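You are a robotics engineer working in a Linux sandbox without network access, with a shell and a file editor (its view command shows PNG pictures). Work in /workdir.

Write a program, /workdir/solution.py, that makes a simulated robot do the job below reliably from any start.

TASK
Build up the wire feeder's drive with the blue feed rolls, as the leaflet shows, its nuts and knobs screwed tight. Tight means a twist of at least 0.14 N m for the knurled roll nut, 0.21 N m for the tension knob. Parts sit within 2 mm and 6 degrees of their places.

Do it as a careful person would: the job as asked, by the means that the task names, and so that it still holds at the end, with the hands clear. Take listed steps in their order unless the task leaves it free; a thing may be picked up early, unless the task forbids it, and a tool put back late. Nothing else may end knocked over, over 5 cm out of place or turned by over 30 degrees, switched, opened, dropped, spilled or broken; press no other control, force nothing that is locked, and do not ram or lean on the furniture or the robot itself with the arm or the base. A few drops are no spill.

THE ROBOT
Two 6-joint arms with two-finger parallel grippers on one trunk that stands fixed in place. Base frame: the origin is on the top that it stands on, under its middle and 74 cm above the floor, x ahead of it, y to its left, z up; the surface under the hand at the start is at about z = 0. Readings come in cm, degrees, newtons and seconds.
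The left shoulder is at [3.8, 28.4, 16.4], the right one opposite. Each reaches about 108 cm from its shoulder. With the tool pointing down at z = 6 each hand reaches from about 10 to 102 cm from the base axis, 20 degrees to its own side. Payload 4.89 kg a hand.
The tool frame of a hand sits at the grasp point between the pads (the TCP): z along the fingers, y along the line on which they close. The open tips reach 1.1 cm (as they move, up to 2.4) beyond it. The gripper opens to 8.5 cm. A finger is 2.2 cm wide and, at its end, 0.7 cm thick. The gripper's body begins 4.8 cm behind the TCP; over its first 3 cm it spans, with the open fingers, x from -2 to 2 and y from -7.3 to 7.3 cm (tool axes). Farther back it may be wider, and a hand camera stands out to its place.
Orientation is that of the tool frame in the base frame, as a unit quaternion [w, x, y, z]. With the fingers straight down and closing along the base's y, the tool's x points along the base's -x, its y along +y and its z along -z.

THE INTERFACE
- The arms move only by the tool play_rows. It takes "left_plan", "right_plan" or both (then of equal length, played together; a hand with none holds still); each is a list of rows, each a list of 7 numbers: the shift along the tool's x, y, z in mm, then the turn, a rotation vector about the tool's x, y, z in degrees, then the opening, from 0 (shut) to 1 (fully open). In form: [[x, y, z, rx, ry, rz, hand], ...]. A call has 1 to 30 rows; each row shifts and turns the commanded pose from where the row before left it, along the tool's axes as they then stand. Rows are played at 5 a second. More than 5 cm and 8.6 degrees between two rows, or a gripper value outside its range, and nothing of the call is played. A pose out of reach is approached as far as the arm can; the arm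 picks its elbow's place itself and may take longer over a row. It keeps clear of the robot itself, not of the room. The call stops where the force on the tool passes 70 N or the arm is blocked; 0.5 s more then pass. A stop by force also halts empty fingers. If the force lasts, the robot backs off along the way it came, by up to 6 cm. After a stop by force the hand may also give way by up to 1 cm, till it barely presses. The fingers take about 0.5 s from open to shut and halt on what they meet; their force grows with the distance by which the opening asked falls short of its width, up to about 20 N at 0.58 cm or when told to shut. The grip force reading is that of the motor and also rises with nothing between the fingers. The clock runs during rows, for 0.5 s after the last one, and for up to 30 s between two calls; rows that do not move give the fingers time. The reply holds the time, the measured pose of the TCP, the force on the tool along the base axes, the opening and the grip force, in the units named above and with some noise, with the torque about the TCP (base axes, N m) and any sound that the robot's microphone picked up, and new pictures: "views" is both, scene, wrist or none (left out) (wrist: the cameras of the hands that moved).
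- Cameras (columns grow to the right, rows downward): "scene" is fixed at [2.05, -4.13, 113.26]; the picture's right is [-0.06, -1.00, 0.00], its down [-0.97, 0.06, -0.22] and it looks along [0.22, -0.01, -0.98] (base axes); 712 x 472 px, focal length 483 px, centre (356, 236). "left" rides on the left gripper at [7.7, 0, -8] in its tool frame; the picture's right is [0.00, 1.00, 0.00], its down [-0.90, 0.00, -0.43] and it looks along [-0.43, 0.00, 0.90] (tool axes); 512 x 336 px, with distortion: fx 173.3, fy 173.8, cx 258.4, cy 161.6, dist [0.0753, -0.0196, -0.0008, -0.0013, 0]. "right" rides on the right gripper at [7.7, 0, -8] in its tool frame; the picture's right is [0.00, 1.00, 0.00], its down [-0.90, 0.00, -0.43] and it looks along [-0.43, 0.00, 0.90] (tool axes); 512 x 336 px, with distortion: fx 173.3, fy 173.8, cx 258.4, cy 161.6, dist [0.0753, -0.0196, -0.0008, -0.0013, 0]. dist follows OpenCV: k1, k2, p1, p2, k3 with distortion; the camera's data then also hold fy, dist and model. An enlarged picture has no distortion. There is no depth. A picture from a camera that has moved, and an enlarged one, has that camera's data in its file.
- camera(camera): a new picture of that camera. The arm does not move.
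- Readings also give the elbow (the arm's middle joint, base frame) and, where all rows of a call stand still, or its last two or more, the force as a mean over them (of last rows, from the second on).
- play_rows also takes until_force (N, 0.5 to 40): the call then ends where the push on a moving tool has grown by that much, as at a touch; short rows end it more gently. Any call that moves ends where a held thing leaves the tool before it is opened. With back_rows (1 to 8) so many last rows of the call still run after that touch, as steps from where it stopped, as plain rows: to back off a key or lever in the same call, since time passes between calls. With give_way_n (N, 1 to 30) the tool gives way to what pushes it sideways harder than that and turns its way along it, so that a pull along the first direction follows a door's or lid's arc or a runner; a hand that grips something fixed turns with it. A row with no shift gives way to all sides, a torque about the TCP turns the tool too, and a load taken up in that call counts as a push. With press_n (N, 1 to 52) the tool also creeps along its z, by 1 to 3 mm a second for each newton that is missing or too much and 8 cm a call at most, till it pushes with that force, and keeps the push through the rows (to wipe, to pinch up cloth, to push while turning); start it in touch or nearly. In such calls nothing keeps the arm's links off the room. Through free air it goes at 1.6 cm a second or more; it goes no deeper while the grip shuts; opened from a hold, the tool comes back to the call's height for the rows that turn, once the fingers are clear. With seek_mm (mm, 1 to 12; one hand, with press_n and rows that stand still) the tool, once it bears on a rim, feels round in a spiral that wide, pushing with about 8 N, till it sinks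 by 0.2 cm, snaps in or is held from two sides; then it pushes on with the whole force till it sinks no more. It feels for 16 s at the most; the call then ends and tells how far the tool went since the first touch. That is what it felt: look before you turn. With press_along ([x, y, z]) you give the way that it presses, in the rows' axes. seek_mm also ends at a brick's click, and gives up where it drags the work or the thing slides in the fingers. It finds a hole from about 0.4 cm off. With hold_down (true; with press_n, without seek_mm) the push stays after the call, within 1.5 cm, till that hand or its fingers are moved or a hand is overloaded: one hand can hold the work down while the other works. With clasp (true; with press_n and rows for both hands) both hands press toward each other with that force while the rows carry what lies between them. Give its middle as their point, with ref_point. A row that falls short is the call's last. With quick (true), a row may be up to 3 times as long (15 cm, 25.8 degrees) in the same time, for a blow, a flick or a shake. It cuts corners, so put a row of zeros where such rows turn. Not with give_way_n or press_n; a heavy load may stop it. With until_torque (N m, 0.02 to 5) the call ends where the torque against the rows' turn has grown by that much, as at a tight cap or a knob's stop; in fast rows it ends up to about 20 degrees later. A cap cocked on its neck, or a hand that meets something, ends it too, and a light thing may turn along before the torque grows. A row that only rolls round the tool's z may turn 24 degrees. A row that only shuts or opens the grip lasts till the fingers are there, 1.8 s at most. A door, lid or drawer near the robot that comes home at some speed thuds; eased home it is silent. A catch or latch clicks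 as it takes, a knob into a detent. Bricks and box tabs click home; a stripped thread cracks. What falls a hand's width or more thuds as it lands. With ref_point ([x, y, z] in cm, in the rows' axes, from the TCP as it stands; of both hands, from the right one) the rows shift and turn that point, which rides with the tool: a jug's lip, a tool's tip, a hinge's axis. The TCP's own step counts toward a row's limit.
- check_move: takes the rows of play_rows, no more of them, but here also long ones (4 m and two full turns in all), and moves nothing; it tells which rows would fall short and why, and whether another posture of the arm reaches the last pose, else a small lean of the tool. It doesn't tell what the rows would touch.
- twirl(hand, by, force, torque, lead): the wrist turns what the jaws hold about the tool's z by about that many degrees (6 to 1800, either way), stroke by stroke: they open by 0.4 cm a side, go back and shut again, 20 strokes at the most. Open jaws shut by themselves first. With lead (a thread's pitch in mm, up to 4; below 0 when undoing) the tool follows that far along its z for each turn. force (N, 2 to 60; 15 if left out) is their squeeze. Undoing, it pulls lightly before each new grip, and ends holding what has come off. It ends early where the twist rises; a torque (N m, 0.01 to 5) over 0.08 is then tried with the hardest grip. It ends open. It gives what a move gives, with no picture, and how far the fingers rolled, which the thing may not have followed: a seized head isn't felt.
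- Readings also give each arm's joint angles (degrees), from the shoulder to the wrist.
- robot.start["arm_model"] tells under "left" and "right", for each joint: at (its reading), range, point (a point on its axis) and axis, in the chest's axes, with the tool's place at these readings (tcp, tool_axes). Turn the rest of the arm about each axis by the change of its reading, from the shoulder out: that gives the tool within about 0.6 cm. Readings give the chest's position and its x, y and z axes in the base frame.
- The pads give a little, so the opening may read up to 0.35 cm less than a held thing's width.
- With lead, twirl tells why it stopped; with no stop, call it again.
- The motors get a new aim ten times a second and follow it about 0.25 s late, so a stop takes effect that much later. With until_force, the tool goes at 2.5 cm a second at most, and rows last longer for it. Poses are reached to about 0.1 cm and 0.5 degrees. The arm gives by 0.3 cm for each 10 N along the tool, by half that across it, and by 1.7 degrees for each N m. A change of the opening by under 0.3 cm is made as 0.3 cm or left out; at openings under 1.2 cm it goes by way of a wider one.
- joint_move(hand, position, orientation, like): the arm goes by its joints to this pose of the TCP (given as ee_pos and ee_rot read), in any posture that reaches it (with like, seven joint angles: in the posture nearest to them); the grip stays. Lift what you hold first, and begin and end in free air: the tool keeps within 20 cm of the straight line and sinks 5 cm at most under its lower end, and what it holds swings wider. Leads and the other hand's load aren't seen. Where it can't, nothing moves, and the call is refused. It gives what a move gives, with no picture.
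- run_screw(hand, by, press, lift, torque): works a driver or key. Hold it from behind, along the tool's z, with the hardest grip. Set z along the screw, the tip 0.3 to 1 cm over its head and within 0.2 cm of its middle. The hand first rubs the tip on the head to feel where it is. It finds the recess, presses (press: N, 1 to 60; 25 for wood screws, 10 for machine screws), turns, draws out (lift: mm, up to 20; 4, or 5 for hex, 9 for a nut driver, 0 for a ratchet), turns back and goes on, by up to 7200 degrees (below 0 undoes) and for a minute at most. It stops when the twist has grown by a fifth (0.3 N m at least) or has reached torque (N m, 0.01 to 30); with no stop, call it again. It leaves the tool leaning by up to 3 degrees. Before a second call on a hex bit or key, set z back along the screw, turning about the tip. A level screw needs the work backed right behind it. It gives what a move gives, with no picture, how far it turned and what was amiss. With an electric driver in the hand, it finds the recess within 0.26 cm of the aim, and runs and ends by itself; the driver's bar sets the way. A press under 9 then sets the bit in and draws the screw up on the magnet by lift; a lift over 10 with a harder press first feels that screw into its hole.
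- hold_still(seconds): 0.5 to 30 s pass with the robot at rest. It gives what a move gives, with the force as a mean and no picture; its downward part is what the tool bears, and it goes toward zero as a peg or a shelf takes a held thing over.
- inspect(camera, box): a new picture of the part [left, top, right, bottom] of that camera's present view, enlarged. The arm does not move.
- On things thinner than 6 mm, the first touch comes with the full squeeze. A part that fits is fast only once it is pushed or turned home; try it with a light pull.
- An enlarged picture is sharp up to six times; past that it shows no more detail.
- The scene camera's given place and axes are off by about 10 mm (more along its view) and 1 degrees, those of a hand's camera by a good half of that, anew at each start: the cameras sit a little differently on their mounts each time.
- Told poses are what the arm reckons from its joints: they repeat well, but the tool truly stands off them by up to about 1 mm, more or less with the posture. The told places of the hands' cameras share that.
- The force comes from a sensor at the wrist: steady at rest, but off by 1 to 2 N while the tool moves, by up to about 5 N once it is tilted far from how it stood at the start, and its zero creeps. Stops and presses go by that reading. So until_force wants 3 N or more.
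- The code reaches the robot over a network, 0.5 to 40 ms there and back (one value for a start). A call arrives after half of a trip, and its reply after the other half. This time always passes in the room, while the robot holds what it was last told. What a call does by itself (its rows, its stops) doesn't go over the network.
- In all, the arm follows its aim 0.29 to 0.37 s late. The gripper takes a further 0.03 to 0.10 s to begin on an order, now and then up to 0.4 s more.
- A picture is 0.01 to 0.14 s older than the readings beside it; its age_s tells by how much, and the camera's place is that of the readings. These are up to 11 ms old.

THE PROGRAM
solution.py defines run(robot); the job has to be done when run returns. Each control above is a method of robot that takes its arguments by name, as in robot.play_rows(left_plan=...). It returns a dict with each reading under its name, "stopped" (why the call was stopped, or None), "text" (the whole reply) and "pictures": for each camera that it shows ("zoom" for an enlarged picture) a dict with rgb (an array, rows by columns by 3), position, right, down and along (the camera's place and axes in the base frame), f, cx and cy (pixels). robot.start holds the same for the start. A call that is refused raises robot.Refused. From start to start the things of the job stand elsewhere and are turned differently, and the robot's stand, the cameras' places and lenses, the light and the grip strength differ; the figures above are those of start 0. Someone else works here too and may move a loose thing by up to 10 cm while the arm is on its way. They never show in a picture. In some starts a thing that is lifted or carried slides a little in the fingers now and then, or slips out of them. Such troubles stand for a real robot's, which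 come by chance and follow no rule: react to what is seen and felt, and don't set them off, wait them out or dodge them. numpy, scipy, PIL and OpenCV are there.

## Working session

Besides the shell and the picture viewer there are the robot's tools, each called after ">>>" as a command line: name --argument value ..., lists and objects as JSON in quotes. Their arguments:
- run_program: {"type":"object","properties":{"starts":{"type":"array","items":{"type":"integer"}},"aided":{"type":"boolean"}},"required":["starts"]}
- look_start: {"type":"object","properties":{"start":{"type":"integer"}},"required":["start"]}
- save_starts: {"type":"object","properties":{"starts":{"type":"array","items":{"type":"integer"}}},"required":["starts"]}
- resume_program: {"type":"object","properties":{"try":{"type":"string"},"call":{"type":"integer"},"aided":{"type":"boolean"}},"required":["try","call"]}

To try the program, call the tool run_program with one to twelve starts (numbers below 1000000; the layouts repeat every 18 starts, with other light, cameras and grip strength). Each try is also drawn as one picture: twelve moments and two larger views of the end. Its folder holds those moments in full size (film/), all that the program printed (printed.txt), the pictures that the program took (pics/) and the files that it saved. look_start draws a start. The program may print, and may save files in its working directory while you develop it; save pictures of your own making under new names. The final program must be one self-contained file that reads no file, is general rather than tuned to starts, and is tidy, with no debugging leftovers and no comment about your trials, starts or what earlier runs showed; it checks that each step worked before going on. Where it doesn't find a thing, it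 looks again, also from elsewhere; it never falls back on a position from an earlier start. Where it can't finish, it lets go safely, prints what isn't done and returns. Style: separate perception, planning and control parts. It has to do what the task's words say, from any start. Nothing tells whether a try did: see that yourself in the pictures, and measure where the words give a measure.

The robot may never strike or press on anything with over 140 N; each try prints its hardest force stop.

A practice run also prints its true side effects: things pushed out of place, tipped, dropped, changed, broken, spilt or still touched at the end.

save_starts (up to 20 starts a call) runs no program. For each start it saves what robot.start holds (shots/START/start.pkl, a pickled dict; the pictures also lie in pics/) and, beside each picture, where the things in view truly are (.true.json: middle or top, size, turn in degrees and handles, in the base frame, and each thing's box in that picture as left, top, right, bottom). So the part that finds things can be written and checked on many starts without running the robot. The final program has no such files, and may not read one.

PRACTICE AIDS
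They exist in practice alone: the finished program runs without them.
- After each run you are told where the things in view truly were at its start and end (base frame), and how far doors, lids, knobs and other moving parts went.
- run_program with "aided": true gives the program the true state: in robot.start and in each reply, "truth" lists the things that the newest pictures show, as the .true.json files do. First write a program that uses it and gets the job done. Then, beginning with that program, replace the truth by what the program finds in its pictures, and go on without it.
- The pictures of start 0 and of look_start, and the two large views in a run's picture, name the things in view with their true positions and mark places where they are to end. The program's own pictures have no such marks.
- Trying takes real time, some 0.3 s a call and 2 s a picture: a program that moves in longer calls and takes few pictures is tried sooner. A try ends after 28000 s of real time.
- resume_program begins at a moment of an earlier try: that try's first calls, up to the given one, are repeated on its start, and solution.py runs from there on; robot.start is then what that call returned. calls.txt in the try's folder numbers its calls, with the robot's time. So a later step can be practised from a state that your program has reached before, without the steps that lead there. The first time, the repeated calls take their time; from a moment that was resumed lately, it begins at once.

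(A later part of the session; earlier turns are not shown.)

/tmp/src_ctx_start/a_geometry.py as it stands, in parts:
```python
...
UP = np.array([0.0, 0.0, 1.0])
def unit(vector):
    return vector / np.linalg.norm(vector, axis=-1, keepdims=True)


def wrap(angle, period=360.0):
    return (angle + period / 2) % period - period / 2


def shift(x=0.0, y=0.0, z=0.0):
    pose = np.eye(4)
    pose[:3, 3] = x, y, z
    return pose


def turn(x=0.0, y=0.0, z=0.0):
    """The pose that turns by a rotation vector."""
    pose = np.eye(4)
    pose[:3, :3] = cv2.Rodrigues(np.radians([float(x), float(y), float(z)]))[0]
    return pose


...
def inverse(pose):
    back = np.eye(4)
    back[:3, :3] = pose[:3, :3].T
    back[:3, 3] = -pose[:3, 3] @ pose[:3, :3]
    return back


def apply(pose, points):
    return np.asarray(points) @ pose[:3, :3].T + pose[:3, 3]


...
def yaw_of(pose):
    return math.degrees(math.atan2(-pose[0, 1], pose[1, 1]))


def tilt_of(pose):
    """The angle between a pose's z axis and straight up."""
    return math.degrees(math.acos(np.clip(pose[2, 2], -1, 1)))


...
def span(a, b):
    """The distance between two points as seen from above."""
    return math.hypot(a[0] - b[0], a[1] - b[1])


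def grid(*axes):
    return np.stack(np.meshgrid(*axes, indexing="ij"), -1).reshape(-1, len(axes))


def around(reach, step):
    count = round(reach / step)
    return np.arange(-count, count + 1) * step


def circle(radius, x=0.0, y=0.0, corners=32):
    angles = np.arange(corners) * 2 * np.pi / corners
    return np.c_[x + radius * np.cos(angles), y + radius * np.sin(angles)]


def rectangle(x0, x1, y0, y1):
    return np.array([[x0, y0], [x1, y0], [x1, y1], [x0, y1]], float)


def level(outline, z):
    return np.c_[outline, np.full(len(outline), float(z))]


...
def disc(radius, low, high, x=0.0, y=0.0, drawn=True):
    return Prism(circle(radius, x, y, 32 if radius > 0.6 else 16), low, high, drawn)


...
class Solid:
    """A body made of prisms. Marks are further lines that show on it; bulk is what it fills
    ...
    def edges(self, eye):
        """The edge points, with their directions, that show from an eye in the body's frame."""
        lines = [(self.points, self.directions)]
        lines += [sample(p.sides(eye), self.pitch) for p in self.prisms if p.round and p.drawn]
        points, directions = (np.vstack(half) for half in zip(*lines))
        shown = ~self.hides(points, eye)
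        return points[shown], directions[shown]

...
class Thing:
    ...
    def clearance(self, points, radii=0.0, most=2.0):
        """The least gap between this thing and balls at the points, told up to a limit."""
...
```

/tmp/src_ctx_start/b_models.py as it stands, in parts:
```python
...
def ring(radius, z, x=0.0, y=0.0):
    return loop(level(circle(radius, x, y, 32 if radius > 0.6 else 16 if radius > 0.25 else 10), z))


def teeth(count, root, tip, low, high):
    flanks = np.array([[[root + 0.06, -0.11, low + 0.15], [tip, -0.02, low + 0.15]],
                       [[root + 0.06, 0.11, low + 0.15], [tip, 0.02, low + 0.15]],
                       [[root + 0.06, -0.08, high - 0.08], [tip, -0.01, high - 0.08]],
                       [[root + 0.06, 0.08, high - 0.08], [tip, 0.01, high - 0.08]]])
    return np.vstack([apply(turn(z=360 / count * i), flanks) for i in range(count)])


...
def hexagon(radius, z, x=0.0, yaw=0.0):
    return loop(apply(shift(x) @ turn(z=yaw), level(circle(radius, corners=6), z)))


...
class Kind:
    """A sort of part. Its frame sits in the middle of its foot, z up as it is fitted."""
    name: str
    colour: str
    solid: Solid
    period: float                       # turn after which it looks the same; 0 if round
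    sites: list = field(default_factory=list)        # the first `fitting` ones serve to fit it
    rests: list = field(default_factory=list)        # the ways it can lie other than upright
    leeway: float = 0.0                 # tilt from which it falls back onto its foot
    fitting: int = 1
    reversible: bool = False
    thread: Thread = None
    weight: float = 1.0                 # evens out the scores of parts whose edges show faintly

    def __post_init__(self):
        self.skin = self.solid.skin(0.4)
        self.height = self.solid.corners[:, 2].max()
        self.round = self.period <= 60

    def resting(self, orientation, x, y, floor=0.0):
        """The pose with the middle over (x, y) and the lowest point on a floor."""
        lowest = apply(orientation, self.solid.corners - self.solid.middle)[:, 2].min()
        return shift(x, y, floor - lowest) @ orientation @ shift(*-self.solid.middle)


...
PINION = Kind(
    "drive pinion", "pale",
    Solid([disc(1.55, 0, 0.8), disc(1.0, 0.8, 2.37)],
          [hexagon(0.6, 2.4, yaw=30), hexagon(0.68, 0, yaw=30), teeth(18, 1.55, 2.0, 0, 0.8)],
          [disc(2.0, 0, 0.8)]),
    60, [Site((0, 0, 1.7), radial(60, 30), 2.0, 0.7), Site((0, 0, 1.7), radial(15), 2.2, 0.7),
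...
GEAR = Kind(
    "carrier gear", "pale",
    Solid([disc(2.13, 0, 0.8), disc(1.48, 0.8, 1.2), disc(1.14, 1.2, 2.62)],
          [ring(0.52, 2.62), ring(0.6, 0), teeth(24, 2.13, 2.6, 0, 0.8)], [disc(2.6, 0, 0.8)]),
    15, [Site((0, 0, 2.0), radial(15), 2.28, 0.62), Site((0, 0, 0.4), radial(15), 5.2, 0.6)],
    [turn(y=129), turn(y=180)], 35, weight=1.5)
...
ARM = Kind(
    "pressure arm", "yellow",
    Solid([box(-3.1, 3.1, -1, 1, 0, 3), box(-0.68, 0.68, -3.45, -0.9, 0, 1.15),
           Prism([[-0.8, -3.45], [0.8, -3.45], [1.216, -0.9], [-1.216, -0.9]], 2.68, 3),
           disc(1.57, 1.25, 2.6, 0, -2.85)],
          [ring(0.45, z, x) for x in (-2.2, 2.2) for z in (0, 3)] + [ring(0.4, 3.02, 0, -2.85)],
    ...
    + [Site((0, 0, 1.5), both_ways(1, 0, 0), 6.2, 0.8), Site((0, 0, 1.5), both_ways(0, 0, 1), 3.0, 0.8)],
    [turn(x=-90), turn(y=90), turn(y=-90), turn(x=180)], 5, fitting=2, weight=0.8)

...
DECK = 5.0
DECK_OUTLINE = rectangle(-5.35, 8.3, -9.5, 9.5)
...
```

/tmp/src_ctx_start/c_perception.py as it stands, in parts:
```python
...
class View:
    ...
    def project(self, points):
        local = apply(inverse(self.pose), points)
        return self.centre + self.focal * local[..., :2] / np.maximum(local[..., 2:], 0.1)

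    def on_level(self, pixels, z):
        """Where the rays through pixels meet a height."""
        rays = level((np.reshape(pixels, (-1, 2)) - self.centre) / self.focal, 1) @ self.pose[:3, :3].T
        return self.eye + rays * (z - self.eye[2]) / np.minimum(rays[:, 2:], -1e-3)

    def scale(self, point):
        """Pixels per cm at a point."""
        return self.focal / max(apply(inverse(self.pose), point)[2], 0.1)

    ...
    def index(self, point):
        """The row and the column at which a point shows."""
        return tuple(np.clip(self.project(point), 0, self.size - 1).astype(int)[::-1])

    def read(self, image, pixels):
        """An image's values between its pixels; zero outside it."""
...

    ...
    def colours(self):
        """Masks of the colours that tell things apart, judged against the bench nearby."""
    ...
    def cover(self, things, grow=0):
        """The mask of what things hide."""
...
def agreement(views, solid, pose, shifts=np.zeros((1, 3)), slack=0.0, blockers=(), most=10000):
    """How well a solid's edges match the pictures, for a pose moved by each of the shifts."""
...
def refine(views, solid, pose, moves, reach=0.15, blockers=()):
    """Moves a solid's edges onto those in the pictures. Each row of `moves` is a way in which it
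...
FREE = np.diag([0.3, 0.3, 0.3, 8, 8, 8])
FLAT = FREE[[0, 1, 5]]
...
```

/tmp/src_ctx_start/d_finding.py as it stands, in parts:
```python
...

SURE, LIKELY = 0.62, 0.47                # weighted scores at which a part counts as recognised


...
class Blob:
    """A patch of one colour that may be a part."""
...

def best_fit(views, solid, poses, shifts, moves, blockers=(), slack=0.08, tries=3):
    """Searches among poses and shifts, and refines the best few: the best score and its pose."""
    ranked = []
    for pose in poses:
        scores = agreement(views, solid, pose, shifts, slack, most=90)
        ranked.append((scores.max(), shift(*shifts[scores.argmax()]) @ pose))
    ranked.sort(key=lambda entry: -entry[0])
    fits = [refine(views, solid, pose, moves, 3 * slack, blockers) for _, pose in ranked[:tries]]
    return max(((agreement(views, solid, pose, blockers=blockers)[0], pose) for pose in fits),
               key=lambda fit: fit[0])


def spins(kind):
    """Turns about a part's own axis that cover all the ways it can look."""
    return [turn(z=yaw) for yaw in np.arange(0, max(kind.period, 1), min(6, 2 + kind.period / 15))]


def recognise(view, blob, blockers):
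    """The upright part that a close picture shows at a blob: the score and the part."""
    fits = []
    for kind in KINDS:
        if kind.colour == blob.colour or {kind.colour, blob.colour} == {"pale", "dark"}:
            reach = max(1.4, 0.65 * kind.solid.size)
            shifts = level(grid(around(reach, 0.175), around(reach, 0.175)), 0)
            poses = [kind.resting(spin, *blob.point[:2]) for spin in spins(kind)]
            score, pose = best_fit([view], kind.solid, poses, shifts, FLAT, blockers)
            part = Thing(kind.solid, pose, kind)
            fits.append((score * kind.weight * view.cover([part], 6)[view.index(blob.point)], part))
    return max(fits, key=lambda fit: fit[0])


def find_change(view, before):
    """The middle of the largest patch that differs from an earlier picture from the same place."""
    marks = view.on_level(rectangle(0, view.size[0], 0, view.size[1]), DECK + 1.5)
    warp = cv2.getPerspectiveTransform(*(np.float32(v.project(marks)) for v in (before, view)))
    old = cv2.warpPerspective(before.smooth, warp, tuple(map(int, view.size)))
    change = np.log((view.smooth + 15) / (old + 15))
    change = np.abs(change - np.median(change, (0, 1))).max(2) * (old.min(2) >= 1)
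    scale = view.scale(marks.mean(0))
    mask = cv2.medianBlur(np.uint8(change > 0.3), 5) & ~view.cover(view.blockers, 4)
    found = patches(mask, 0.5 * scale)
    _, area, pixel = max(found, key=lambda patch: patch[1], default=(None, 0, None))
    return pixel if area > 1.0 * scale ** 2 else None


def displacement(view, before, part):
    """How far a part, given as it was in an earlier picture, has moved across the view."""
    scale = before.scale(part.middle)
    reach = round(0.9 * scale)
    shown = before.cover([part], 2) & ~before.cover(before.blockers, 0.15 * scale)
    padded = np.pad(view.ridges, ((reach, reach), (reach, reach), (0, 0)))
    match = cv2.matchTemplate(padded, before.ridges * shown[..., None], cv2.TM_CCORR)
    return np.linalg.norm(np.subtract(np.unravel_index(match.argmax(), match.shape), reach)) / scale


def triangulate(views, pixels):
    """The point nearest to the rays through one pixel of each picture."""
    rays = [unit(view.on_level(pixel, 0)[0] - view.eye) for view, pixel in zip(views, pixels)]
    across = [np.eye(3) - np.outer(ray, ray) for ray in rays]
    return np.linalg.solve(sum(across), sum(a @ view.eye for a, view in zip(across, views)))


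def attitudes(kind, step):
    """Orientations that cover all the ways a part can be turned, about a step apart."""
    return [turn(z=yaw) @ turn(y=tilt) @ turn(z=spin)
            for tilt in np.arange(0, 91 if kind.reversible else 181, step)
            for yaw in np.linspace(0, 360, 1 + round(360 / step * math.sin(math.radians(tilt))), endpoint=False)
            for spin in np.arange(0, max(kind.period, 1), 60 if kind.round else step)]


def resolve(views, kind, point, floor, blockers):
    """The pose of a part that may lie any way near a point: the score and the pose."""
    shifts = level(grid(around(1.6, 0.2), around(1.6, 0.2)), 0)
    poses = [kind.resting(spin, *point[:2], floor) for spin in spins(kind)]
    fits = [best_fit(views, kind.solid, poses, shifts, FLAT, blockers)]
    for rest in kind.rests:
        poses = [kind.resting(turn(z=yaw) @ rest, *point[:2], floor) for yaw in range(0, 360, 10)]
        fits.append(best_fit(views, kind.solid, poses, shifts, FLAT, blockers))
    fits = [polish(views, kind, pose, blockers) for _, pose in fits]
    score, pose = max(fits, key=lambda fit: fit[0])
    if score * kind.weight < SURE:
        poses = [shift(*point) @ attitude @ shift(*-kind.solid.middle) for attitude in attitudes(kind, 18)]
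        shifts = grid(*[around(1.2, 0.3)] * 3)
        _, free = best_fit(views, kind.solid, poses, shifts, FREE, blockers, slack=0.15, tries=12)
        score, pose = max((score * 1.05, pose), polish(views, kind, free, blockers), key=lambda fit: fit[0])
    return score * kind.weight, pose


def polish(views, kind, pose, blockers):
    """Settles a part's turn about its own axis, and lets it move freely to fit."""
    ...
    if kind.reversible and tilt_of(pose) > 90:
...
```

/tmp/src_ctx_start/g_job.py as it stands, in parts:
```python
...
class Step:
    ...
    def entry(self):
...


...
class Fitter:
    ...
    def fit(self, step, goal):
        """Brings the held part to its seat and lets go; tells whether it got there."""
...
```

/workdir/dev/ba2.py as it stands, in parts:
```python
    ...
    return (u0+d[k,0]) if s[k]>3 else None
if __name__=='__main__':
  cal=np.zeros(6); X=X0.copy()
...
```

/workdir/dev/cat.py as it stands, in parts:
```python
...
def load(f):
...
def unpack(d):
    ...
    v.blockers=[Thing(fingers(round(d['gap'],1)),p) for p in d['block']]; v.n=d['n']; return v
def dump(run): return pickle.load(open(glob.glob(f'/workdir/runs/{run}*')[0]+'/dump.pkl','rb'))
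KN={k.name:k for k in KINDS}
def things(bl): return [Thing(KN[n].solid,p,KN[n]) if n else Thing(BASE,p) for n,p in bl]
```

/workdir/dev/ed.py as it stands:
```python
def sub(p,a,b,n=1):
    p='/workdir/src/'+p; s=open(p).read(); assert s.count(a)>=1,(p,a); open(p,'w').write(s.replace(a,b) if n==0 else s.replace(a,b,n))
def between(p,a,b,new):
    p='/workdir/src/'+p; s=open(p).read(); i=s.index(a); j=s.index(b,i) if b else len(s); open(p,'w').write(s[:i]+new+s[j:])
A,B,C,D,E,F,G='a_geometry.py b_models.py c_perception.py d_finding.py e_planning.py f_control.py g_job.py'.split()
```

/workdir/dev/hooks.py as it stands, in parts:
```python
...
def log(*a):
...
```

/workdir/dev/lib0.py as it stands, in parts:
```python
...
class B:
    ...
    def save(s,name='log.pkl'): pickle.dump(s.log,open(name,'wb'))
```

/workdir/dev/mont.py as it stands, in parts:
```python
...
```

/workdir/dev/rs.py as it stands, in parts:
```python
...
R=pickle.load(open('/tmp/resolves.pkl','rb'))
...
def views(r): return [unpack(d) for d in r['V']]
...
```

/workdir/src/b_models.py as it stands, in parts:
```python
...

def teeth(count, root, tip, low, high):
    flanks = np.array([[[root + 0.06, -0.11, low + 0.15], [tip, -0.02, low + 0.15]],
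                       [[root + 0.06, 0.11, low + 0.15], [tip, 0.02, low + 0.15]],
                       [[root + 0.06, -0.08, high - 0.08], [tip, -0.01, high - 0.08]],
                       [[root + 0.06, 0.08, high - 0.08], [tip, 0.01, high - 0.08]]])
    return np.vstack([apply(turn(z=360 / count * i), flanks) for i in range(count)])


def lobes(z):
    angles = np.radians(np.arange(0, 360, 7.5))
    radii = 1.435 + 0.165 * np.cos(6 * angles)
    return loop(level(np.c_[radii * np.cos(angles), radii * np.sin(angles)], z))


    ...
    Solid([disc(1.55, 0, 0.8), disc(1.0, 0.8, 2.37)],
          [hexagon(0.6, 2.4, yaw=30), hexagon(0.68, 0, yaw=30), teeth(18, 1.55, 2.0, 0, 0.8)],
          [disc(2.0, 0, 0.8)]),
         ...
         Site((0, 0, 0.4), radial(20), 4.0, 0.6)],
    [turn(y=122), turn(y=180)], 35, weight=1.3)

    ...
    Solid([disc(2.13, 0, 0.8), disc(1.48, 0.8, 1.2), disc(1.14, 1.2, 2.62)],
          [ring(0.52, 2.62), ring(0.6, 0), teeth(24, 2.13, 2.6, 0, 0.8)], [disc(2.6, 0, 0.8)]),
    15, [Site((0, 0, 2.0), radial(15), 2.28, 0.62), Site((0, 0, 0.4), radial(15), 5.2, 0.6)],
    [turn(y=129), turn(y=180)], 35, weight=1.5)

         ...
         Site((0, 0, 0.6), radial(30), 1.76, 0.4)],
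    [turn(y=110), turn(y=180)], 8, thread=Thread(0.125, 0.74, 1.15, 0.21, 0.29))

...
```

View /workdir/out/a.png

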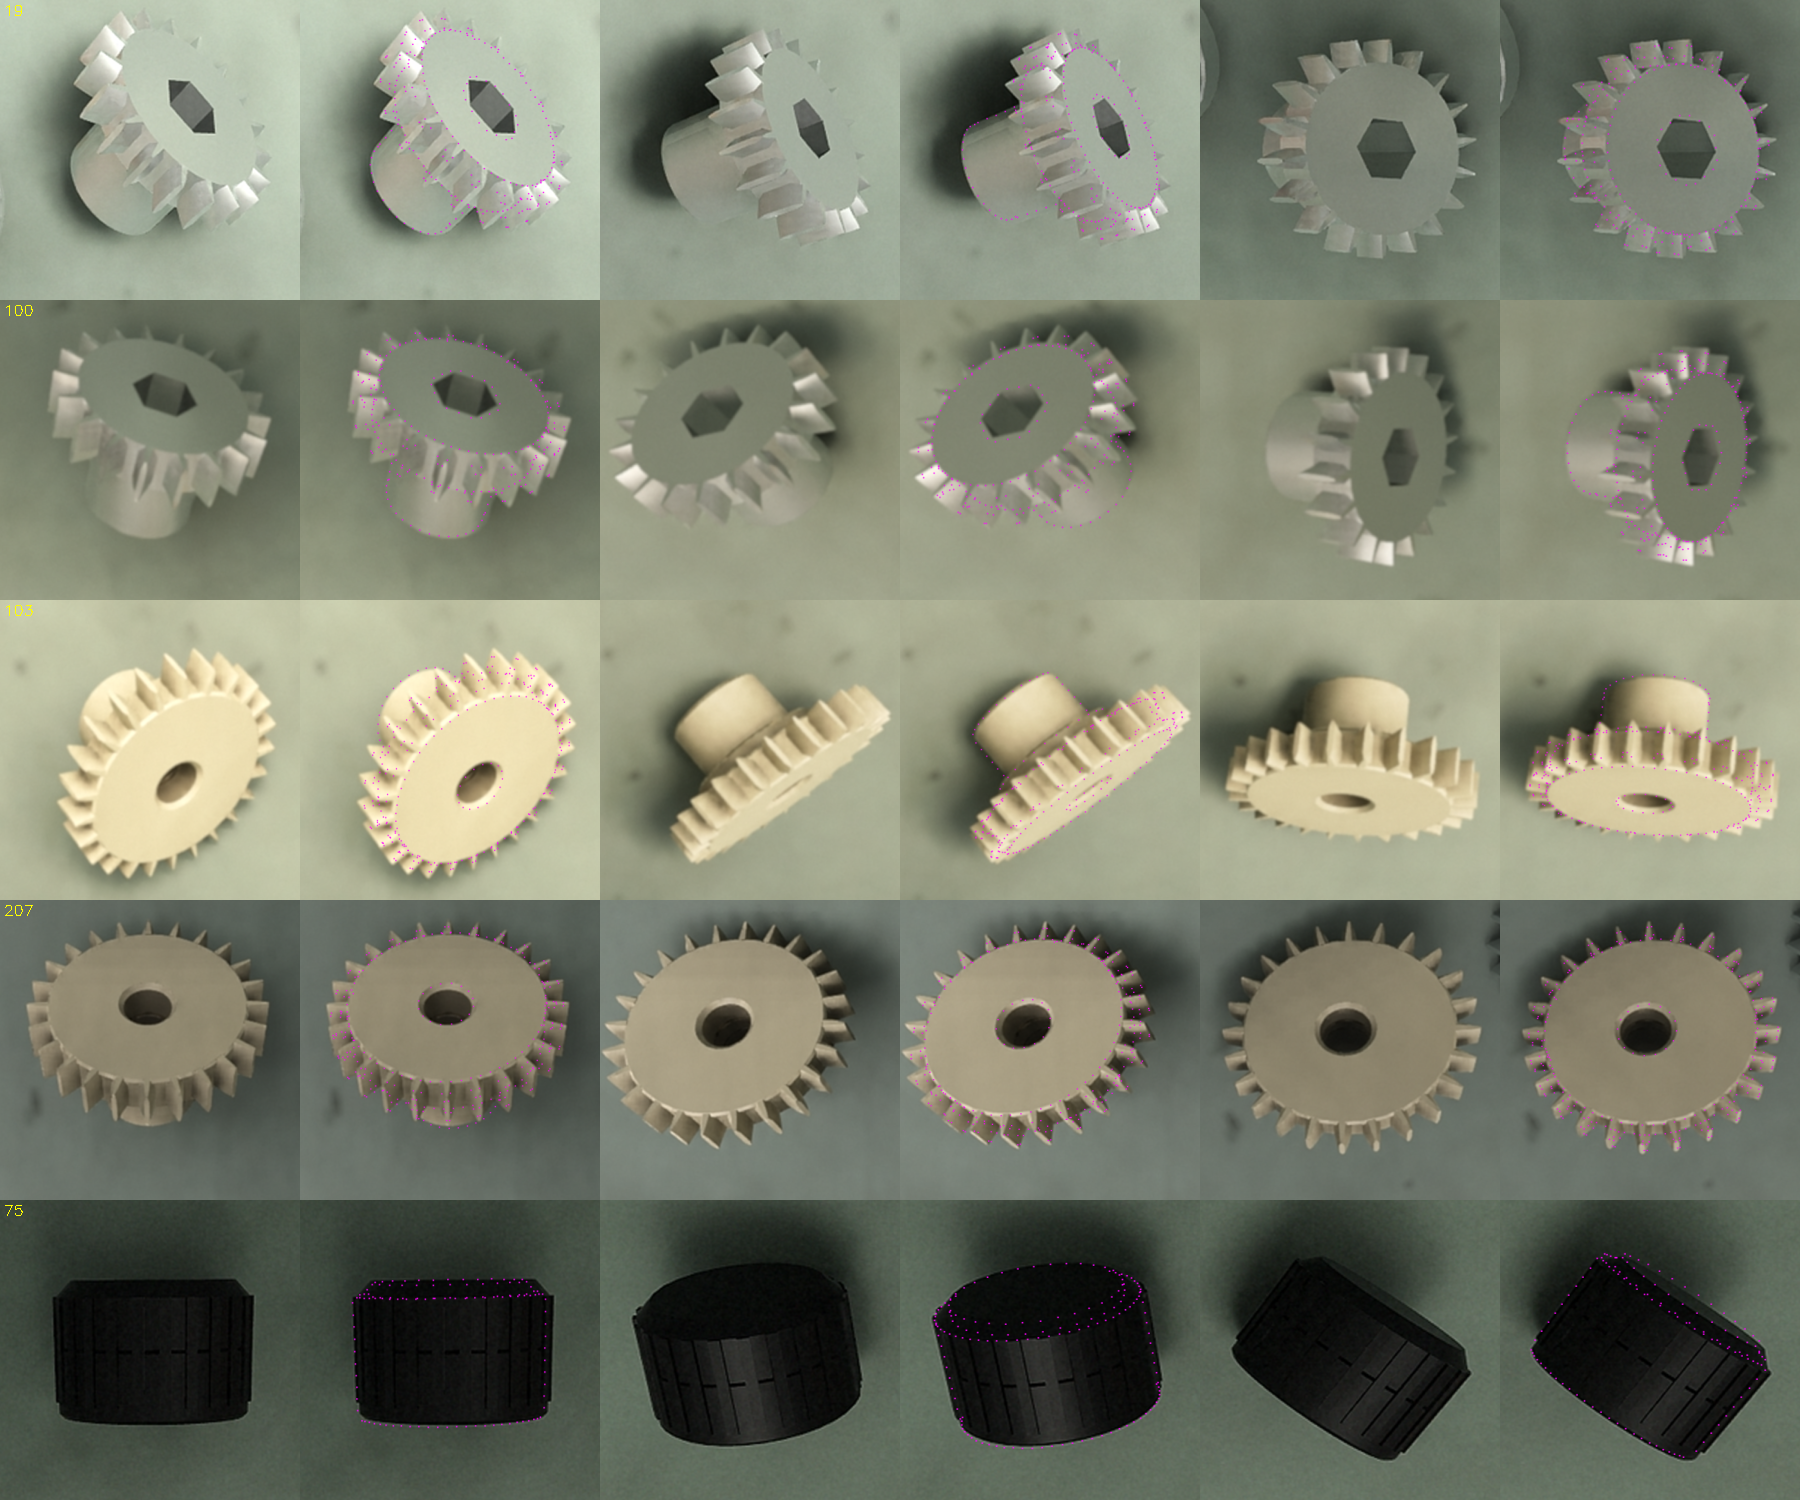

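```bash
cd /workdir/dev; cat > t1.py <<'E'
from rs import *
D=unit(np.array([d for d in itertools.product((-1,0,1),repeat=3) if any(d)],float))
def feats(r,pose=None):
    k=r['kind']; V=views(r); bl=things(r['bl']); pose=r['pose'] if pose is None else pose
    sh=np.vstack([np.zeros(3),0.4*D])
    s=agreement(V,k.solid,pose,sh,blockers=bl)*k.weight
    n=sum(len(v.edges(k.solid,pose,bl)[0]) for v in V); n0=sum(len(k.solid.edges(apply(inverse(pose),v.eye))[0]) for v in V)
    sk=apply(pose,k.skin); pen=min(sk[:,2].min(),*[b.clearance(sk) for b in bl])
    sup=min(sk[:,2].min(),*[b.clearance(sk,most=9) for b in bl])
    return s[0],s[0]-s[1:].max(),s[0]-s[1:].mean(),n/n0,pen
if __name__=='__main__':
    F=np.array([feats(r) for r in R]); P=np.array([r['pos'] for r in R]); np.save('/tmp/F.npy',F)
    for j,name in enumerate(['score','peak','mean','vis','pen']):
        print(name,'pos',np.percentile(F[P,j],[0,2,10,50,100]),'neg',np.percentile(F[~P,j],[0,50,90,98,100]))
    ok=(F[:,4]>-.3)&(F[:,4]<.3)
    print('neg passing physics',sum(ok&~P),'of',sum(~P))
    for i in sorted(np.flatnonzero(~P),key=lambda i:-F[i,1])[:8]: print('neg',i,R[i]['name'],F[i])
    for i in sorted(np.flatnonzero(~P&ok),key=lambda i:-F[i,0])[:8]: print('negok',i,R[i]['name'],F[i])
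    for i in sorted(np.flatnonzero(P),key=lambda i:F[i,1])[:10]: print('pos',i,R[i]['name'],F[i])
E
time python3 t1.py
```

```text
score pos [0.32 0.37 0.6  0.73 0.88] neg [0.02 0.32 0.58 0.72 0.81]
peak pos [0.16 0.19 0.24 0.32 0.48] neg [-0.05  0.    0.04  0.09  0.22]
mean pos [0.32 0.35 0.46 0.59 0.79] neg [0.01 0.16 0.31 0.44 0.55]
vis pos [0.84 0.87 0.91 0.98 1.  ] neg [0.21 0.79 0.94 0.98 1.  ]
pen pos [-0.13 -0.1  -0.06 -0.02  0.15] neg [-4.83 -0.67  0.29  1.24  2.  ]
neg passing physics 42 of 190
neg 260 pressure arm [ 0.35  0.22  0.34  0.97 -0.01]
neg 217 brass wire guide [ 0.63  0.16  0.35  0.59 -0.78]
neg 176 tension knob [ 0.22  0.1   0.16  0.94 -0.79]
neg 112 brass wire guide [0.3  0.09 0.25 0.88 0.84]
neg 88 tension knob [ 0.27  0.09  0.17  1.   -1.08]
neg 145 knurled roll nut [0.37 0.08 0.28 0.94 0.99]
neg 180 tension knob [0.21 0.07 0.17 0.92 0.03]
neg 218 brass wire guide [0.39 0.07 0.27 0.91 0.26]
negok 244 knurled roll nut [ 0.52  0.    0.38  0.81 -0.1 ]
negok 256 knurled roll nut [ 0.52 -0.01  0.4   0.8  -0.13]
negok 254 knurled roll nut [ 0.51 -0.    0.24  0.74  0.13]
negok 238 blue feed roll [ 0.45 -0.    0.27  0.8  -0.01]
negok 148 knurled roll nut [ 0.39 -0.    0.15  0.83  0.19]
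negok 246 knurled roll nut [0.39 0.06 0.25 0.87 0.06]
negok 218 brass wire guide [0.39 0.07 0.27 0.91 0.26]
negok 161 pressure arm [ 0.38 -0.    0.31  0.98 -0.24]
pos 103 carrier gear [ 0.32  0.16  0.32  0.96 -0.09]
pos 306 brass wire guide [ 0.74  0.17  0.63  0.92 -0.1 ]
pos 291 tension knob [0.62 0.18 0.51 0.84 0.06]
pos 104 carrier gear [ 0.39  0.19  0.42  1.   -0.03]
pos 14 knurled roll nut [ 0.61  0.19  0.42  0.97 -0.01]
pos 310 brass wire guide [ 0.74  0.2   0.63  0.92 -0.05]
pos 6 knurled roll nut [ 0.61  0.2   0.42  0.98 -0.01]
pos 19 drive pinion [ 0.33  0.21  0.32  1.   -0.1 ]
pos 12 knurled roll nut [0.63 0.21 0.45 0.98 0.01]
pos 304 brass wire guide [ 0.75  0.21  0.64  0.92 -0.04]
real	0m24.815s
user	0m20.478s
sys	0m3.070s
```

```bash
cd /workdir/dev; cat > t2.py <<'E'
from rs import *
from t1 import feats
def teeth2(count, root, tip, low, high, mode):
    fl=[[[root + 0.06, -0.11, low + 0.15], [tip, -0.02, low + 0.15]],[[root + 0.06, 0.11, low + 0.15], [tip, 0.02, low + 0.15]]] if 'b' in mode else []
    if 'B' in mode: fl+=[[[root + 0.04, 0, low + 0.03], [tip, 0, low + 0.18]]]
    fl+=[[[root + 0.06, -0.08, high - 0.08], [tip, -0.01, high - 0.08]],[[root + 0.06, 0.08, high - 0.08], [tip, 0.01, high - 0.08]]]
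    if 't' in mode: fl+=[[[tip,0,low+.18],[tip,0,high-.08]]]
    if 'r' in mode: fl+=[[[root+.03,y,low+.1],[root+.03,y,high-.08]] for y in (-.13,.13)]
    return np.vstack([apply(turn(z=360 / count * i), np.array(fl,float)) for i in range(count)])
ids=[19,100,101,204,202,203,102,199,57,103,104,201,207,208,200,105,3,58]
print(ids)
for mode in ['b','bt','Bt','t','btr']:
    PINION.solid=Solid([disc(1.55, 0, 0.8), disc(1.0, 0.8, 2.37)],[hexagon(0.6, 2.4, yaw=30), hexagon(0.6 if mode!='b' else .68, 0, yaw=30), teeth2(18, 1.55, 2.0, 0, 0.8,mode)],[disc(2.0, 0, 0.8)])
    GEAR.solid=Solid([disc(2.13, 0, 0.8), disc(1.48, 0.8, 1.2), disc(1.14, 1.2, 2.62)],[ring(0.52, 2.62), ring(0.6 if mode=='b' else .52, 0), teeth2(24, 2.13, 2.6, 0, 0.8,mode)], [disc(2.6, 0, 0.8)])
    out=[]
    for i in ids:
        r=R[i]; s,p=polish(views(r),r['kind'],r['pose'],things(r['bl'])); out.append(feats(r,p)[:2])
    print(mode); print(np.array(out).T)
E
time python3 t2.py
```

```text
[19, 100, 101, 204, 202, 203, 102, 199, 57, 103, 104, 201, 207, 208, 200, 105, 3, 58]
b
[[0.33 0.34 0.37 0.37 0.59 0.63 0.76 0.78 0.79 0.35 0.39 0.52 0.52 0.46 0.75 0.71 0.7  0.81]
 [0.21 0.22 0.24 0.24 0.28 0.25 0.28 0.34 0.32 0.24 0.19 0.33 0.28 0.3  0.32 0.28 0.25 0.32]]
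bt
[[0.4  0.41 0.45 0.39 0.64 0.71 0.74 0.74 0.74 0.38 0.44 0.56 0.56 0.5  0.75 0.68 0.68 0.78]
 [0.27 0.28 0.33 0.25 0.3  0.33 0.28 0.32 0.29 0.19 0.23 0.36 0.32 0.34 0.33 0.29 0.27 0.3 ]]
Bt
[[0.45 0.44 0.47 0.44 0.64 0.63 0.76 0.72 0.76 0.43 0.51 0.54 0.55 0.52 0.72 0.67 0.68 0.78]
 [0.34 0.3  0.33 0.25 0.33 0.32 0.34 0.36 0.31 0.24 0.39 0.38 0.31 0.36 0.33 0.21 0.25 0.26]]
t
[[0.48 0.46 0.52 0.46 0.63 0.66 0.79 0.78 0.79 0.46 0.52 0.53 0.55 0.53 0.69 0.69 0.7  0.81]
 [0.38 0.33 0.38 0.28 0.33 0.35 0.4  0.43 0.38 0.29 0.37 0.35 0.31 0.34 0.27 0.29 0.31 0.33]]
btr
[[0.33 0.37 0.38 0.34 0.58 0.64 0.66 0.67 0.66 0.38 0.42 0.48 0.49 0.45 0.68 0.61 0.61 0.71]
 [0.24 0.26 0.26 0.17 0.27 0.31 0.25 0.29 0.26 0.16 0.2  0.32 0.26 0.3  0.31 0.27 0.25 0.28]]
real	0m29.171s
user	0m27.014s
sys	0m1.817s
```

```bash
cd /workdir; python3 - <<'E'
exec(open('dev/ed.py').read())
between(B,'def teeth(','def lobes','''def teeth(count, root, tip, low, high):
    """The upper edges and the crests of a gear's teeth."""
    edges = np.array([[[root + 0.06, -0.08, high - 0.08], [tip, -0.01, high - 0.08]],
                      [[root + 0.06, 0.08, high - 0.08], [tip, 0.01, high - 0.08]],
                      [[tip, 0, low + 0.18], [tip, 0, high - 0.08]]])
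    return np.vstack([apply(turn(z=360 / count * i), edges) for i in range(count)])


''')
sub(B,'hexagon(0.68, 0, yaw=30)','hexagon(0.6, 0, yaw=30)')
sub(B,'ring(0.6, 0), teeth','ring(0.56, 0), teeth')
sub(B,'[turn(y=110), turn(y=180)], 8','[turn(y=65), turn(y=90), turn(y=180)], 8')
sub(B,'turn(y=122)','turn(y=123)'); sub(B,'turn(y=129)','turn(y=130)')
E
cd dev; cat > t3.py <<'E'
from cat import *
import os,collections
from multiprocessing import Pool
D=unit(np.array([d for d in itertools.product((-1,0,1),repeat=3) if any(d)],float))
def work(d):
    out=[]
    for e in pickle.load(open(d+'/dump.pkl','rb')):
        if e[0]!='rec': continue
        _,p,col,pt,t=e
        if not t: continue
        v=unpack(p); s,th=recognise(v,Blob(col,pt),[])
        k=th.kind; good=t['name']==k.name and span(t['centre'],th.middle)<.5 and t['tilt']<5
        cov=v.cover([th])&~v.cover(v.blockers)
        sc=agreement([v],k.solid,th.pose,np.vstack([np.zeros(3),.4*level(circle(1,corners=12),0)]))*k.weight
        ye=wrap(yaw_of(th.pose)-t['yaw'],k.period or 1)
        out.append((os.path.basename(d),p['n'],k.name,good,s,sc[0]-sc[1:].max(),[v.colours[c][cov].mean() if cov.any() else 0 for c in (k.colour,'bench')],ye,t['name'],t['tilt'],span(t['centre'],th.middle)))
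    return out
if __name__=='__main__':
    ds=sorted(glob.glob('/workdir/runs/027*')+glob.glob('/workdir/runs/035*')+glob.glob('/workdir/runs/028*'))
    O=sum(Pool(2).map(work,ds),[]); pickle.dump(O,open('/tmp/recs.pkl','wb'))
    for k in KN:
        G=[o for o in O if o[2]==k and o[3]]; q=[0,2,50,100]
        print(k,len(G),'score',np.percentile([o[4] for o in G],q),'peak',np.percentile([o[5] for o in G],q),'col',np.percentile([o[6][0] for o in G],q),'bench',np.percentile([o[6][1] for o in G],[50,100]),'yaw',np.percentile([o[7] for o in G],[0,5,50,95,100]))
    for o in sorted([o for o in O if not o[3]],key=lambda o:-o[4])[:14]: print(o[:3],'%.2f %.2f'%o[4:6],np.array(o[6]),o[8:10],'%.1f'%o[10])
E
time python3 t3.py
```

```text
drive pinion 39 score [0.57 0.62 0.9  1.12] peak [0.43 0.46 0.87 1.08] col [0.39 0.4  0.6  0.64] bench [0.23 0.36] yaw [-0.95 -0.6   0.14  1.51  1.79]
carrier gear 79 score [0.28 0.65 0.91 1.03] peak [0.02 0.45 0.79 0.88] col [0.12 0.27 0.72 0.76] bench [0.13 0.33] yaw [-1.26 -0.58 -0.02  0.81  7.36]
brass wire guide 41 score [0.7  0.7  0.78 0.87] peak [0.34 0.35 0.59 0.77] col [0.86 0.86 0.92 0.96] bench [0. 0.] yaw [-0.71 -0.57  0.24  1.5   2.  ]
blue feed roll 85 score [0.69 0.75 0.85 0.93] peak [0.36 0.41 0.52 0.7 ] col [0.41 0.42 0.48 0.53] bench [0.29 0.44] yaw [-0.49 -0.43  0.09  0.46  0.5 ]
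red feed roll 84 score [0.73 0.74 0.81 0.92] peak [0.38 0.39 0.53 0.69] col [0.36 0.37 0.44 0.5 ] bench [0.32 0.41] yaw [-0.44 -0.42 -0.05  0.44  0.48]
knurled roll nut 87 score [0.32 0.56 0.77 0.93] peak [0.02 0.31 0.49 0.7 ] col [0.31 0.82 0.99 1.  ] bench [0.01 0.06] yaw [-0.5  -0.45  0.13  0.44  0.49]
pressure arm 93 score [0.58 0.65 0.77 0.83] peak [0.39 0.41 0.57 0.77] col [0.61 0.65 0.76 0.86] bench [0.01 0.12] yaw [-0.67 -0.59 -0.09  0.41  0.54]
tension knob 76 score [0.59 0.61 0.75 0.86] peak [0.38 0.41 0.57 0.8 ] col [0.82 0.83 0.84 0.88] bench [0.02 0.04] yaw [-1.81 -1.   -0.02  0.9   1.26]
('027_start5', 44, 'red feed roll') 0.86 0.49 [0.38 0.37] ('brass wire guide', 0) 5.9
('035_start17', 47, 'red feed roll') 0.84 0.47 [0.37 0.37] ('brass wire guide', 0) 7.5
('028_start1', 45, 'red feed roll') 0.84 0.51 [0.4  0.34] ('drive pinion', 0) 7.9
('035_start14', 47, 'red feed roll') 0.83 0.48 [0.37 0.4 ] ('carrier gear', 0) 10.6
('027_start10', 45, 'red feed roll') 0.82 0.47 [0.39 0.35] ('tension knob', 0) 7.6
('027_start11', 50, 'knurled roll nut') 0.58 0.27 [0.12 0.38] ('pressure arm', 0) 8.6
('027_start11', 415, 'knurled roll nut') 0.52 0.32 [0.01 0.53] ('red feed roll', 0) 0.1
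('027_start8', 48, 'blue feed roll') 0.48 0.04 [0.29 0.34] ('blue feed roll', 0) 0.6
('028_start1', 1190, 'tension knob') 0.48 0.24 [0.81 0.14] ('tension knob', 180) 0.1
('035_start15', 50, 'knurled roll nut') 0.44 0.09 [0.26 0.26] ('tension knob', 0) 1.1
('035_start15', 57, 'knurled roll nut') 0.42 0.06 [0.27 0.26] ('tension knob', 0) 1.1
('028_start1', 853, 'brass wire guide') 0.42 0.25 [0.97 0.  ] ('brass wire guide', 90) 1.2
('028_start1', 1462, 'red feed roll') 0.41 0.07 [0.6  0.22] ('tension knob', 65) 0.3
('028_start1', 1395, 'red feed roll') 0.40 0.07 [0.56 0.3 ] ('tension knob', 65) 0.2
real	1m41.428s
user	2m52.890s
sys	0m19.709s
```

```bash
cd /workdir; python3 - <<'E'
exec(open('dev/ed.py').read())
sub(D,'''SURE, LIKELY = 0.62, 0.47                # weighted scores at which a part counts as recognised
''','''SURE, LIKELY, POSSIBLE = 0.62, 0.47, 0.38        # scores at which a part counts as recognised
NUDGES = 0.4 * unit(np.delete(grid(*[around(1, 1)] * 3), 13, 0))
''')
sub(D,'''    colour: str
    point: np.ndarray
''','''    colour: str
    point: np.ndarray
    kind: Kind = None                   # what it was recognised as
''')
sub(D,'''            fits.append((score * kind.weight * view.cover([part], 6)[view.index(blob.point)], part))
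''','''            shown = view.cover([part], 6)
            coloured = min(1.0, 5 * np.sum(view.colours[kind.colour][shown]) / (1 + shown.sum()))
            fits.append((score * kind.weight * coloured * shown[view.index(blob.point)], part))
''')
between(D,'def find_change','def displacement','''def changes(view, before):
    """The share of each pixel's surroundings that differs from an earlier picture from that place."""
    marks = view.on_level(rectangle(0, view.size[0], 0, view.size[1]), DECK + 1.5)
    warp = cv2.getPerspectiveTransform(*(np.float32(v.project(marks)) for v in (before, view)))
    old = cv2.warpPerspective(before.smooth, warp, tuple(map(int, view.size)))
    change = np.log((view.smooth + 15) / (old + 15))
    change = np.abs(change - np.median(change, (0, 1))).max(2) * (old.min(2) >= 1)
    mask = cv2.medianBlur(np.uint8(change > 0.25), 5) & ~view.cover(view.blockers, 4)
    return cv2.GaussianBlur(np.float32(mask), (0, 0), 0.9 * view.scale(marks.mean(0)))


def find_changes(views, earlier, base):
    """The places over the deck where pictures agree that something is new, the clearest first."""
    low, high = DECK_OUTLINE.min(0) - 1, DECK_OUTLINE.max(0) + 1
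    cells = apply(base.pose, grid(*map(np.arange, low, high, (0.4, 0.4)), DECK + np.arange(0.6, 5.5, 0.4)))
    votes = np.mean([np.sqrt(view.read(changes(view, before), view.project(cells)[:, None])[:, 0])
                     for view, before in zip(views, earlier)], 0) ** 2
    places = []
    while votes.max() > 0.12 and len(places) < 3:
        best = cells[votes.argmax()]
        near = np.linalg.norm((cells - best)[:, :2], axis=1) < 4
        places.append(cells[near & (votes > 0.8 * votes.max())].mean(0))
        votes[near] = 0
    return places


''')
between(D,'def triangulate','def attitudes','')
between(D,'def resolve(',None,'''def merit(views, kind, pose, blockers):
    """How surely pictures show a loose part at a pose: its edges must match, and clearly better than
    a little way off, and it must not be sunk in anything."""
    score, *others = agreement(views, kind.solid, pose, np.vstack([0 * UP, NUDGES]), blockers=blockers)
    points = apply(pose, kind.solid.corners)
    sunk = -min(points[:, 2].min(), *(thing.clearance(points) for thing in blockers))
    fitted = any(np.linalg.norm(thing.middle - apply(pose, kind.solid.middle)) < 0.6 for thing in blockers)
    return min(score, 3 * (score - max(others))) * kind.weight - max(0, sunk - 0.25) - fitted


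def polish(views, kind, pose, blockers):
    """Settles a part's turn about its own axis, and lets it move freely: the merit and the pose."""
    poses = [pose @ spin for spin in spins(kind)] if kind.round else [pose]
    _, pose = best_fit(views, kind.solid, poses, np.zeros((1, 3)), FREE, blockers, slack=0.05)
    if kind.reversible and tilt_of(pose) > 90:
        pose = pose @ shift(z=kind.height) @ turn(x=180)
    return merit(views, kind, pose, blockers), pose


def resolve(views, kind, point, floor, blockers):
    """The pose of a part that may lie any way near a point: the merit and the pose."""
    def search(poses, shifts, moves, slack, tries):
        ranked = rank_poses(views, kind.solid, poses, shifts, slack, blockers)
        return [polish(views, kind, refine(views, kind.solid, pose, moves, 3 * slack, blockers), blockers)
                for pose in ranked[:tries]]

    shifts, fits = level(grid(around(2.4, 0.2), around(2.4, 0.2)), 0), []
    for lying in (spins(kind), *([turn(z=yaw) @ rest for yaw in range(0, 360, 10)] for rest in kind.rests)):
        fits += search([kind.resting(way, *point[:2], floor) for way in lying], shifts, FLAT, 0.08, 2)
    if max(score for score, _ in fits) < SURE:
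        poses = [shift(*point) @ attitude @ shift(*-kind.solid.middle) for attitude in attitudes(kind, 18)]
        free = search(poses, grid(*[around(1.2, 0.3)] * 3), FREE, 0.15, 12)
        fits += [(0.95 * score, pose) for score, pose in free]
    return max(fits, key=lambda fit: fit[0])
''')
between(D,'def best_fit(','def spins','''def rank_poses(views, solid, poses, shifts, slack, blockers=()):
    """Poses, each moved by the shift that suits it best, the best matching first."""
    ranked = []
    for pose in poses:
        scores = agreement(views, solid, pose, shifts, slack, most=90)
        ranked.append((scores.max(), shift(*shifts[scores.argmax()]) @ pose))
    return [pose for _, pose in sorted(ranked, key=lambda entry: -entry[0])]


def best_fit(views, solid, poses, shifts, moves, blockers=(), slack=0.08):
    """Searches among poses and shifts, and refines the best few: the best score and its pose."""
    fits = [refine(views, solid, pose, moves, 3 * slack, blockers)
            for pose in rank_poses(views, solid, poses, shifts, slack)[:3]]
    return max(((agreement(views, solid, pose, blockers=blockers)[0], pose) for pose in fits),
               key=lambda fit: fit[0])


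''')
sub(D,'def rank_poses(views, solid, poses, shifts, slack, blockers=()):','def rank_poses(views, solid, poses, shifts, slack):')
sub(D,'rank_poses(views, kind.solid, poses, shifts, slack, blockers)','rank_poses(views, kind.solid, poses, shifts, slack)')
sub(B,'[turn(x=-90), turn(y=90), turn(y=-90), turn(x=180)], 5','[turn(x=-90), turn(y=90), turn(y=-90), turn(x=180)], 5')
E
cd dev; cat > t4.py <<'E'
from rs import *
from multiprocessing import Pool
cv2.setNumThreads(1)
def work(i):
    r=R[i]; t0=time.time(); s,p=resolve(views(r),r['kind'],r['p'],r['fl'],things(r['bl'])); k=r['kind']
    return i,r['name'][-6:],r['pos'],'%.2f'%s,'tilt %.0f/%.0f'%(tilt_of(p),tilt_of(r['pose'])),'d %.1f'%np.linalg.norm(apply(p,k.solid.middle)-apply(r['pose'],k.solid.middle)),'%.0fs'%(time.time()-t0)
ids=[int(x) for x in sys.argv[1:]]
for o in Pool(2).imap(work,ids): print(*o)
E
time OMP_NUM_THREADS=1 python3 t4.py 19 20 32 88 260 100 103 104 204 207 75 86 126 188 281 291 306 14 346 347 217 244 254 135 21 33 218 246 145 112 2>&1 | column -c 160; python3 -c "
from rs import *
r=R[346]; print(r['pose'][2,:3]); print([ (r['i'],r['pose'][2,:3]) for r in R if r['pos'] and r['kind'] is ARM and tilt_of(r['pose'])>5])"
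```

```text
[ 0.22  0.2  -0.96]
[(83, array([-0., -1.,  0.])), (152, array([ 1.  , -0.01,  0.  ])), (155, array([ 1., -0., -0.])), (170, array([ 1.  , -0.01,  0.  ])), (171, array([ 1.  , -0.01,  0.  ])), (346, array([ 0.22,  0.2 , -0.96])), (347, array([ 0.84,  0.55, -0.01])), (348, array([ 1.,  0., -0.]))]bash: column: command not found

real	2m23.607s
user	4m1.161s
sys	0m32.901s
```

```bash
cd /workdir/dev; time OMP_NUM_THREADS=1 python3 t4.py 19 20 32 88 260 100 103 104 204 207 75 86 126 188 281 291 306 14 346 347 217 244 254 135 21 33 218 246 145 112 2>&1 | paste - - -
```

```text
19 pinion True 0.47 tilt 123/123 d 0.0 6s	20 pinion False 0.13 tilt 97/99 d 1.3 6s	32 pinion False 0.42 tilt 123/111 d 2.6 7s
88 n knob False 0.21 tilt 1/33 d 1.3 6s	260 re arm False 0.80 tilt 1/1 d 3.4 3s	100 pinion True 0.47 tilt 123/123 d 0.0 7s
103 r gear True 0.44 tilt 132/130 d 0.1 8s	104 r gear True 0.50 tilt 131/130 d 0.1 7s	204 pinion True 0.47 tilt 123/123 d 0.0 7s
207 r gear True 0.54 tilt 132/131 d 0.1 7s	75 ll nut True 0.44 tilt 89/89 d 0.0 4s	86 n knob True 0.62 tilt 66/66 d 0.0 2s
126 d roll True 0.65 tilt 90/90 d 0.0 1s	188 n knob True 0.59 tilt 65/65 d 0.0 6s	281 n knob True 0.60 tilt 90/90 d 0.0 6s
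291 n knob True 0.52 tilt 88/88 d 0.0 6s	306  guide True 0.52 tilt 89/89 d 0.0 10s	14 ll nut True 0.59 tilt 178/1 d 0.2 4s
346 re arm True 0.71 tilt 163/163 d 0.0 39s	347 re arm True 0.65 tilt 90/90 d 0.0 48s	217  guide False 0.01 tilt 87/68 d 2.2 14s
244 ll nut False 0.05 tilt 5/97 d 2.3 1s	254 ll nut False 0.02 tilt 106/76 d 2.7 4s	135 ll nut False -0.02 tilt 87/60 d 3.3 4s
21 pinion False 0.01 tilt 178/89 d 2.6 7s	33 pinion False 0.02 tilt 123/77 d 3.0 6s	218  guide False 0.24 tilt 87/89 d 0.0 14s
246 ll nut False 0.13 tilt 102/87 d 0.3 4s	145 ll nut False 0.24 tilt 100/89 d 0.6 4s	112  guide False 0.27 tilt 73/73 d 0.0 8s
real	2m11.351s
user	3m58.530s
sys	0m16.286s
```

```bash
cd /workdir; python3 - <<'E'
exec(open('dev/ed.py').read())
between(D,'    score, *others = agreement','    points = apply(pose, kind.solid.corners)','''    scores = agreement(views, kind.solid, pose, np.vstack([0 * UP, NUDGES]), blockers=blockers) * kind.weight
    distinct = np.clip((scores[0] - scores[1:].max()) / 0.17, 0, 1)
''')
sub(D,'return min(score, 3 * (score - max(others))) * kind.weight - max(0, sunk - 0.25) - fitted','return scores[0] * distinct - max(0, sunk - 0.25) - fitted')
E
cd dev; python3 -c "
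from rs import *
rows=[]
for i in (88,20,14):
    V=views(R[i]); print(R[i]['p'],R[i]['t'])
    rows.append(np.hstack([cv2.resize(v.rgb,(450,300)) for v in V]+[np.zeros((300,450,3),np.uint8)]*(3-len(V))))
Image.fromarray(np.vstack(rows)).save('/workdir/out/a.png')"
```

```text
[41.13 29.97  1.4 ] {'name': 'tension knob', 'centre': [41.2, 29.9, 1.3], 'size': [3.2, 2.9, 2.5], 'yaw': 89.0, 'tilt': 65, 'foot_top_z': [-0.5, 3.2]}
[23.83 26.7   1.4 ] {'name': 'drive pinion', 'centre': [23.7, 28.7, 1.5], 'size': [4.0, 3.9, 2.4], 'yaw': -160.0, 'tilt': 123, 'foot_top_z': [-0.9, 3.8]}
[  3.03 -18.93   0.83] {'name': 'knurled roll nut', 'centre': [3.0, -19.1, 0.9], 'size': [2.6, 2.6, 1.7], 'yaw': 92.0, 'tilt': 0, 'foot_top_z': [0.0, 1.7]}
```

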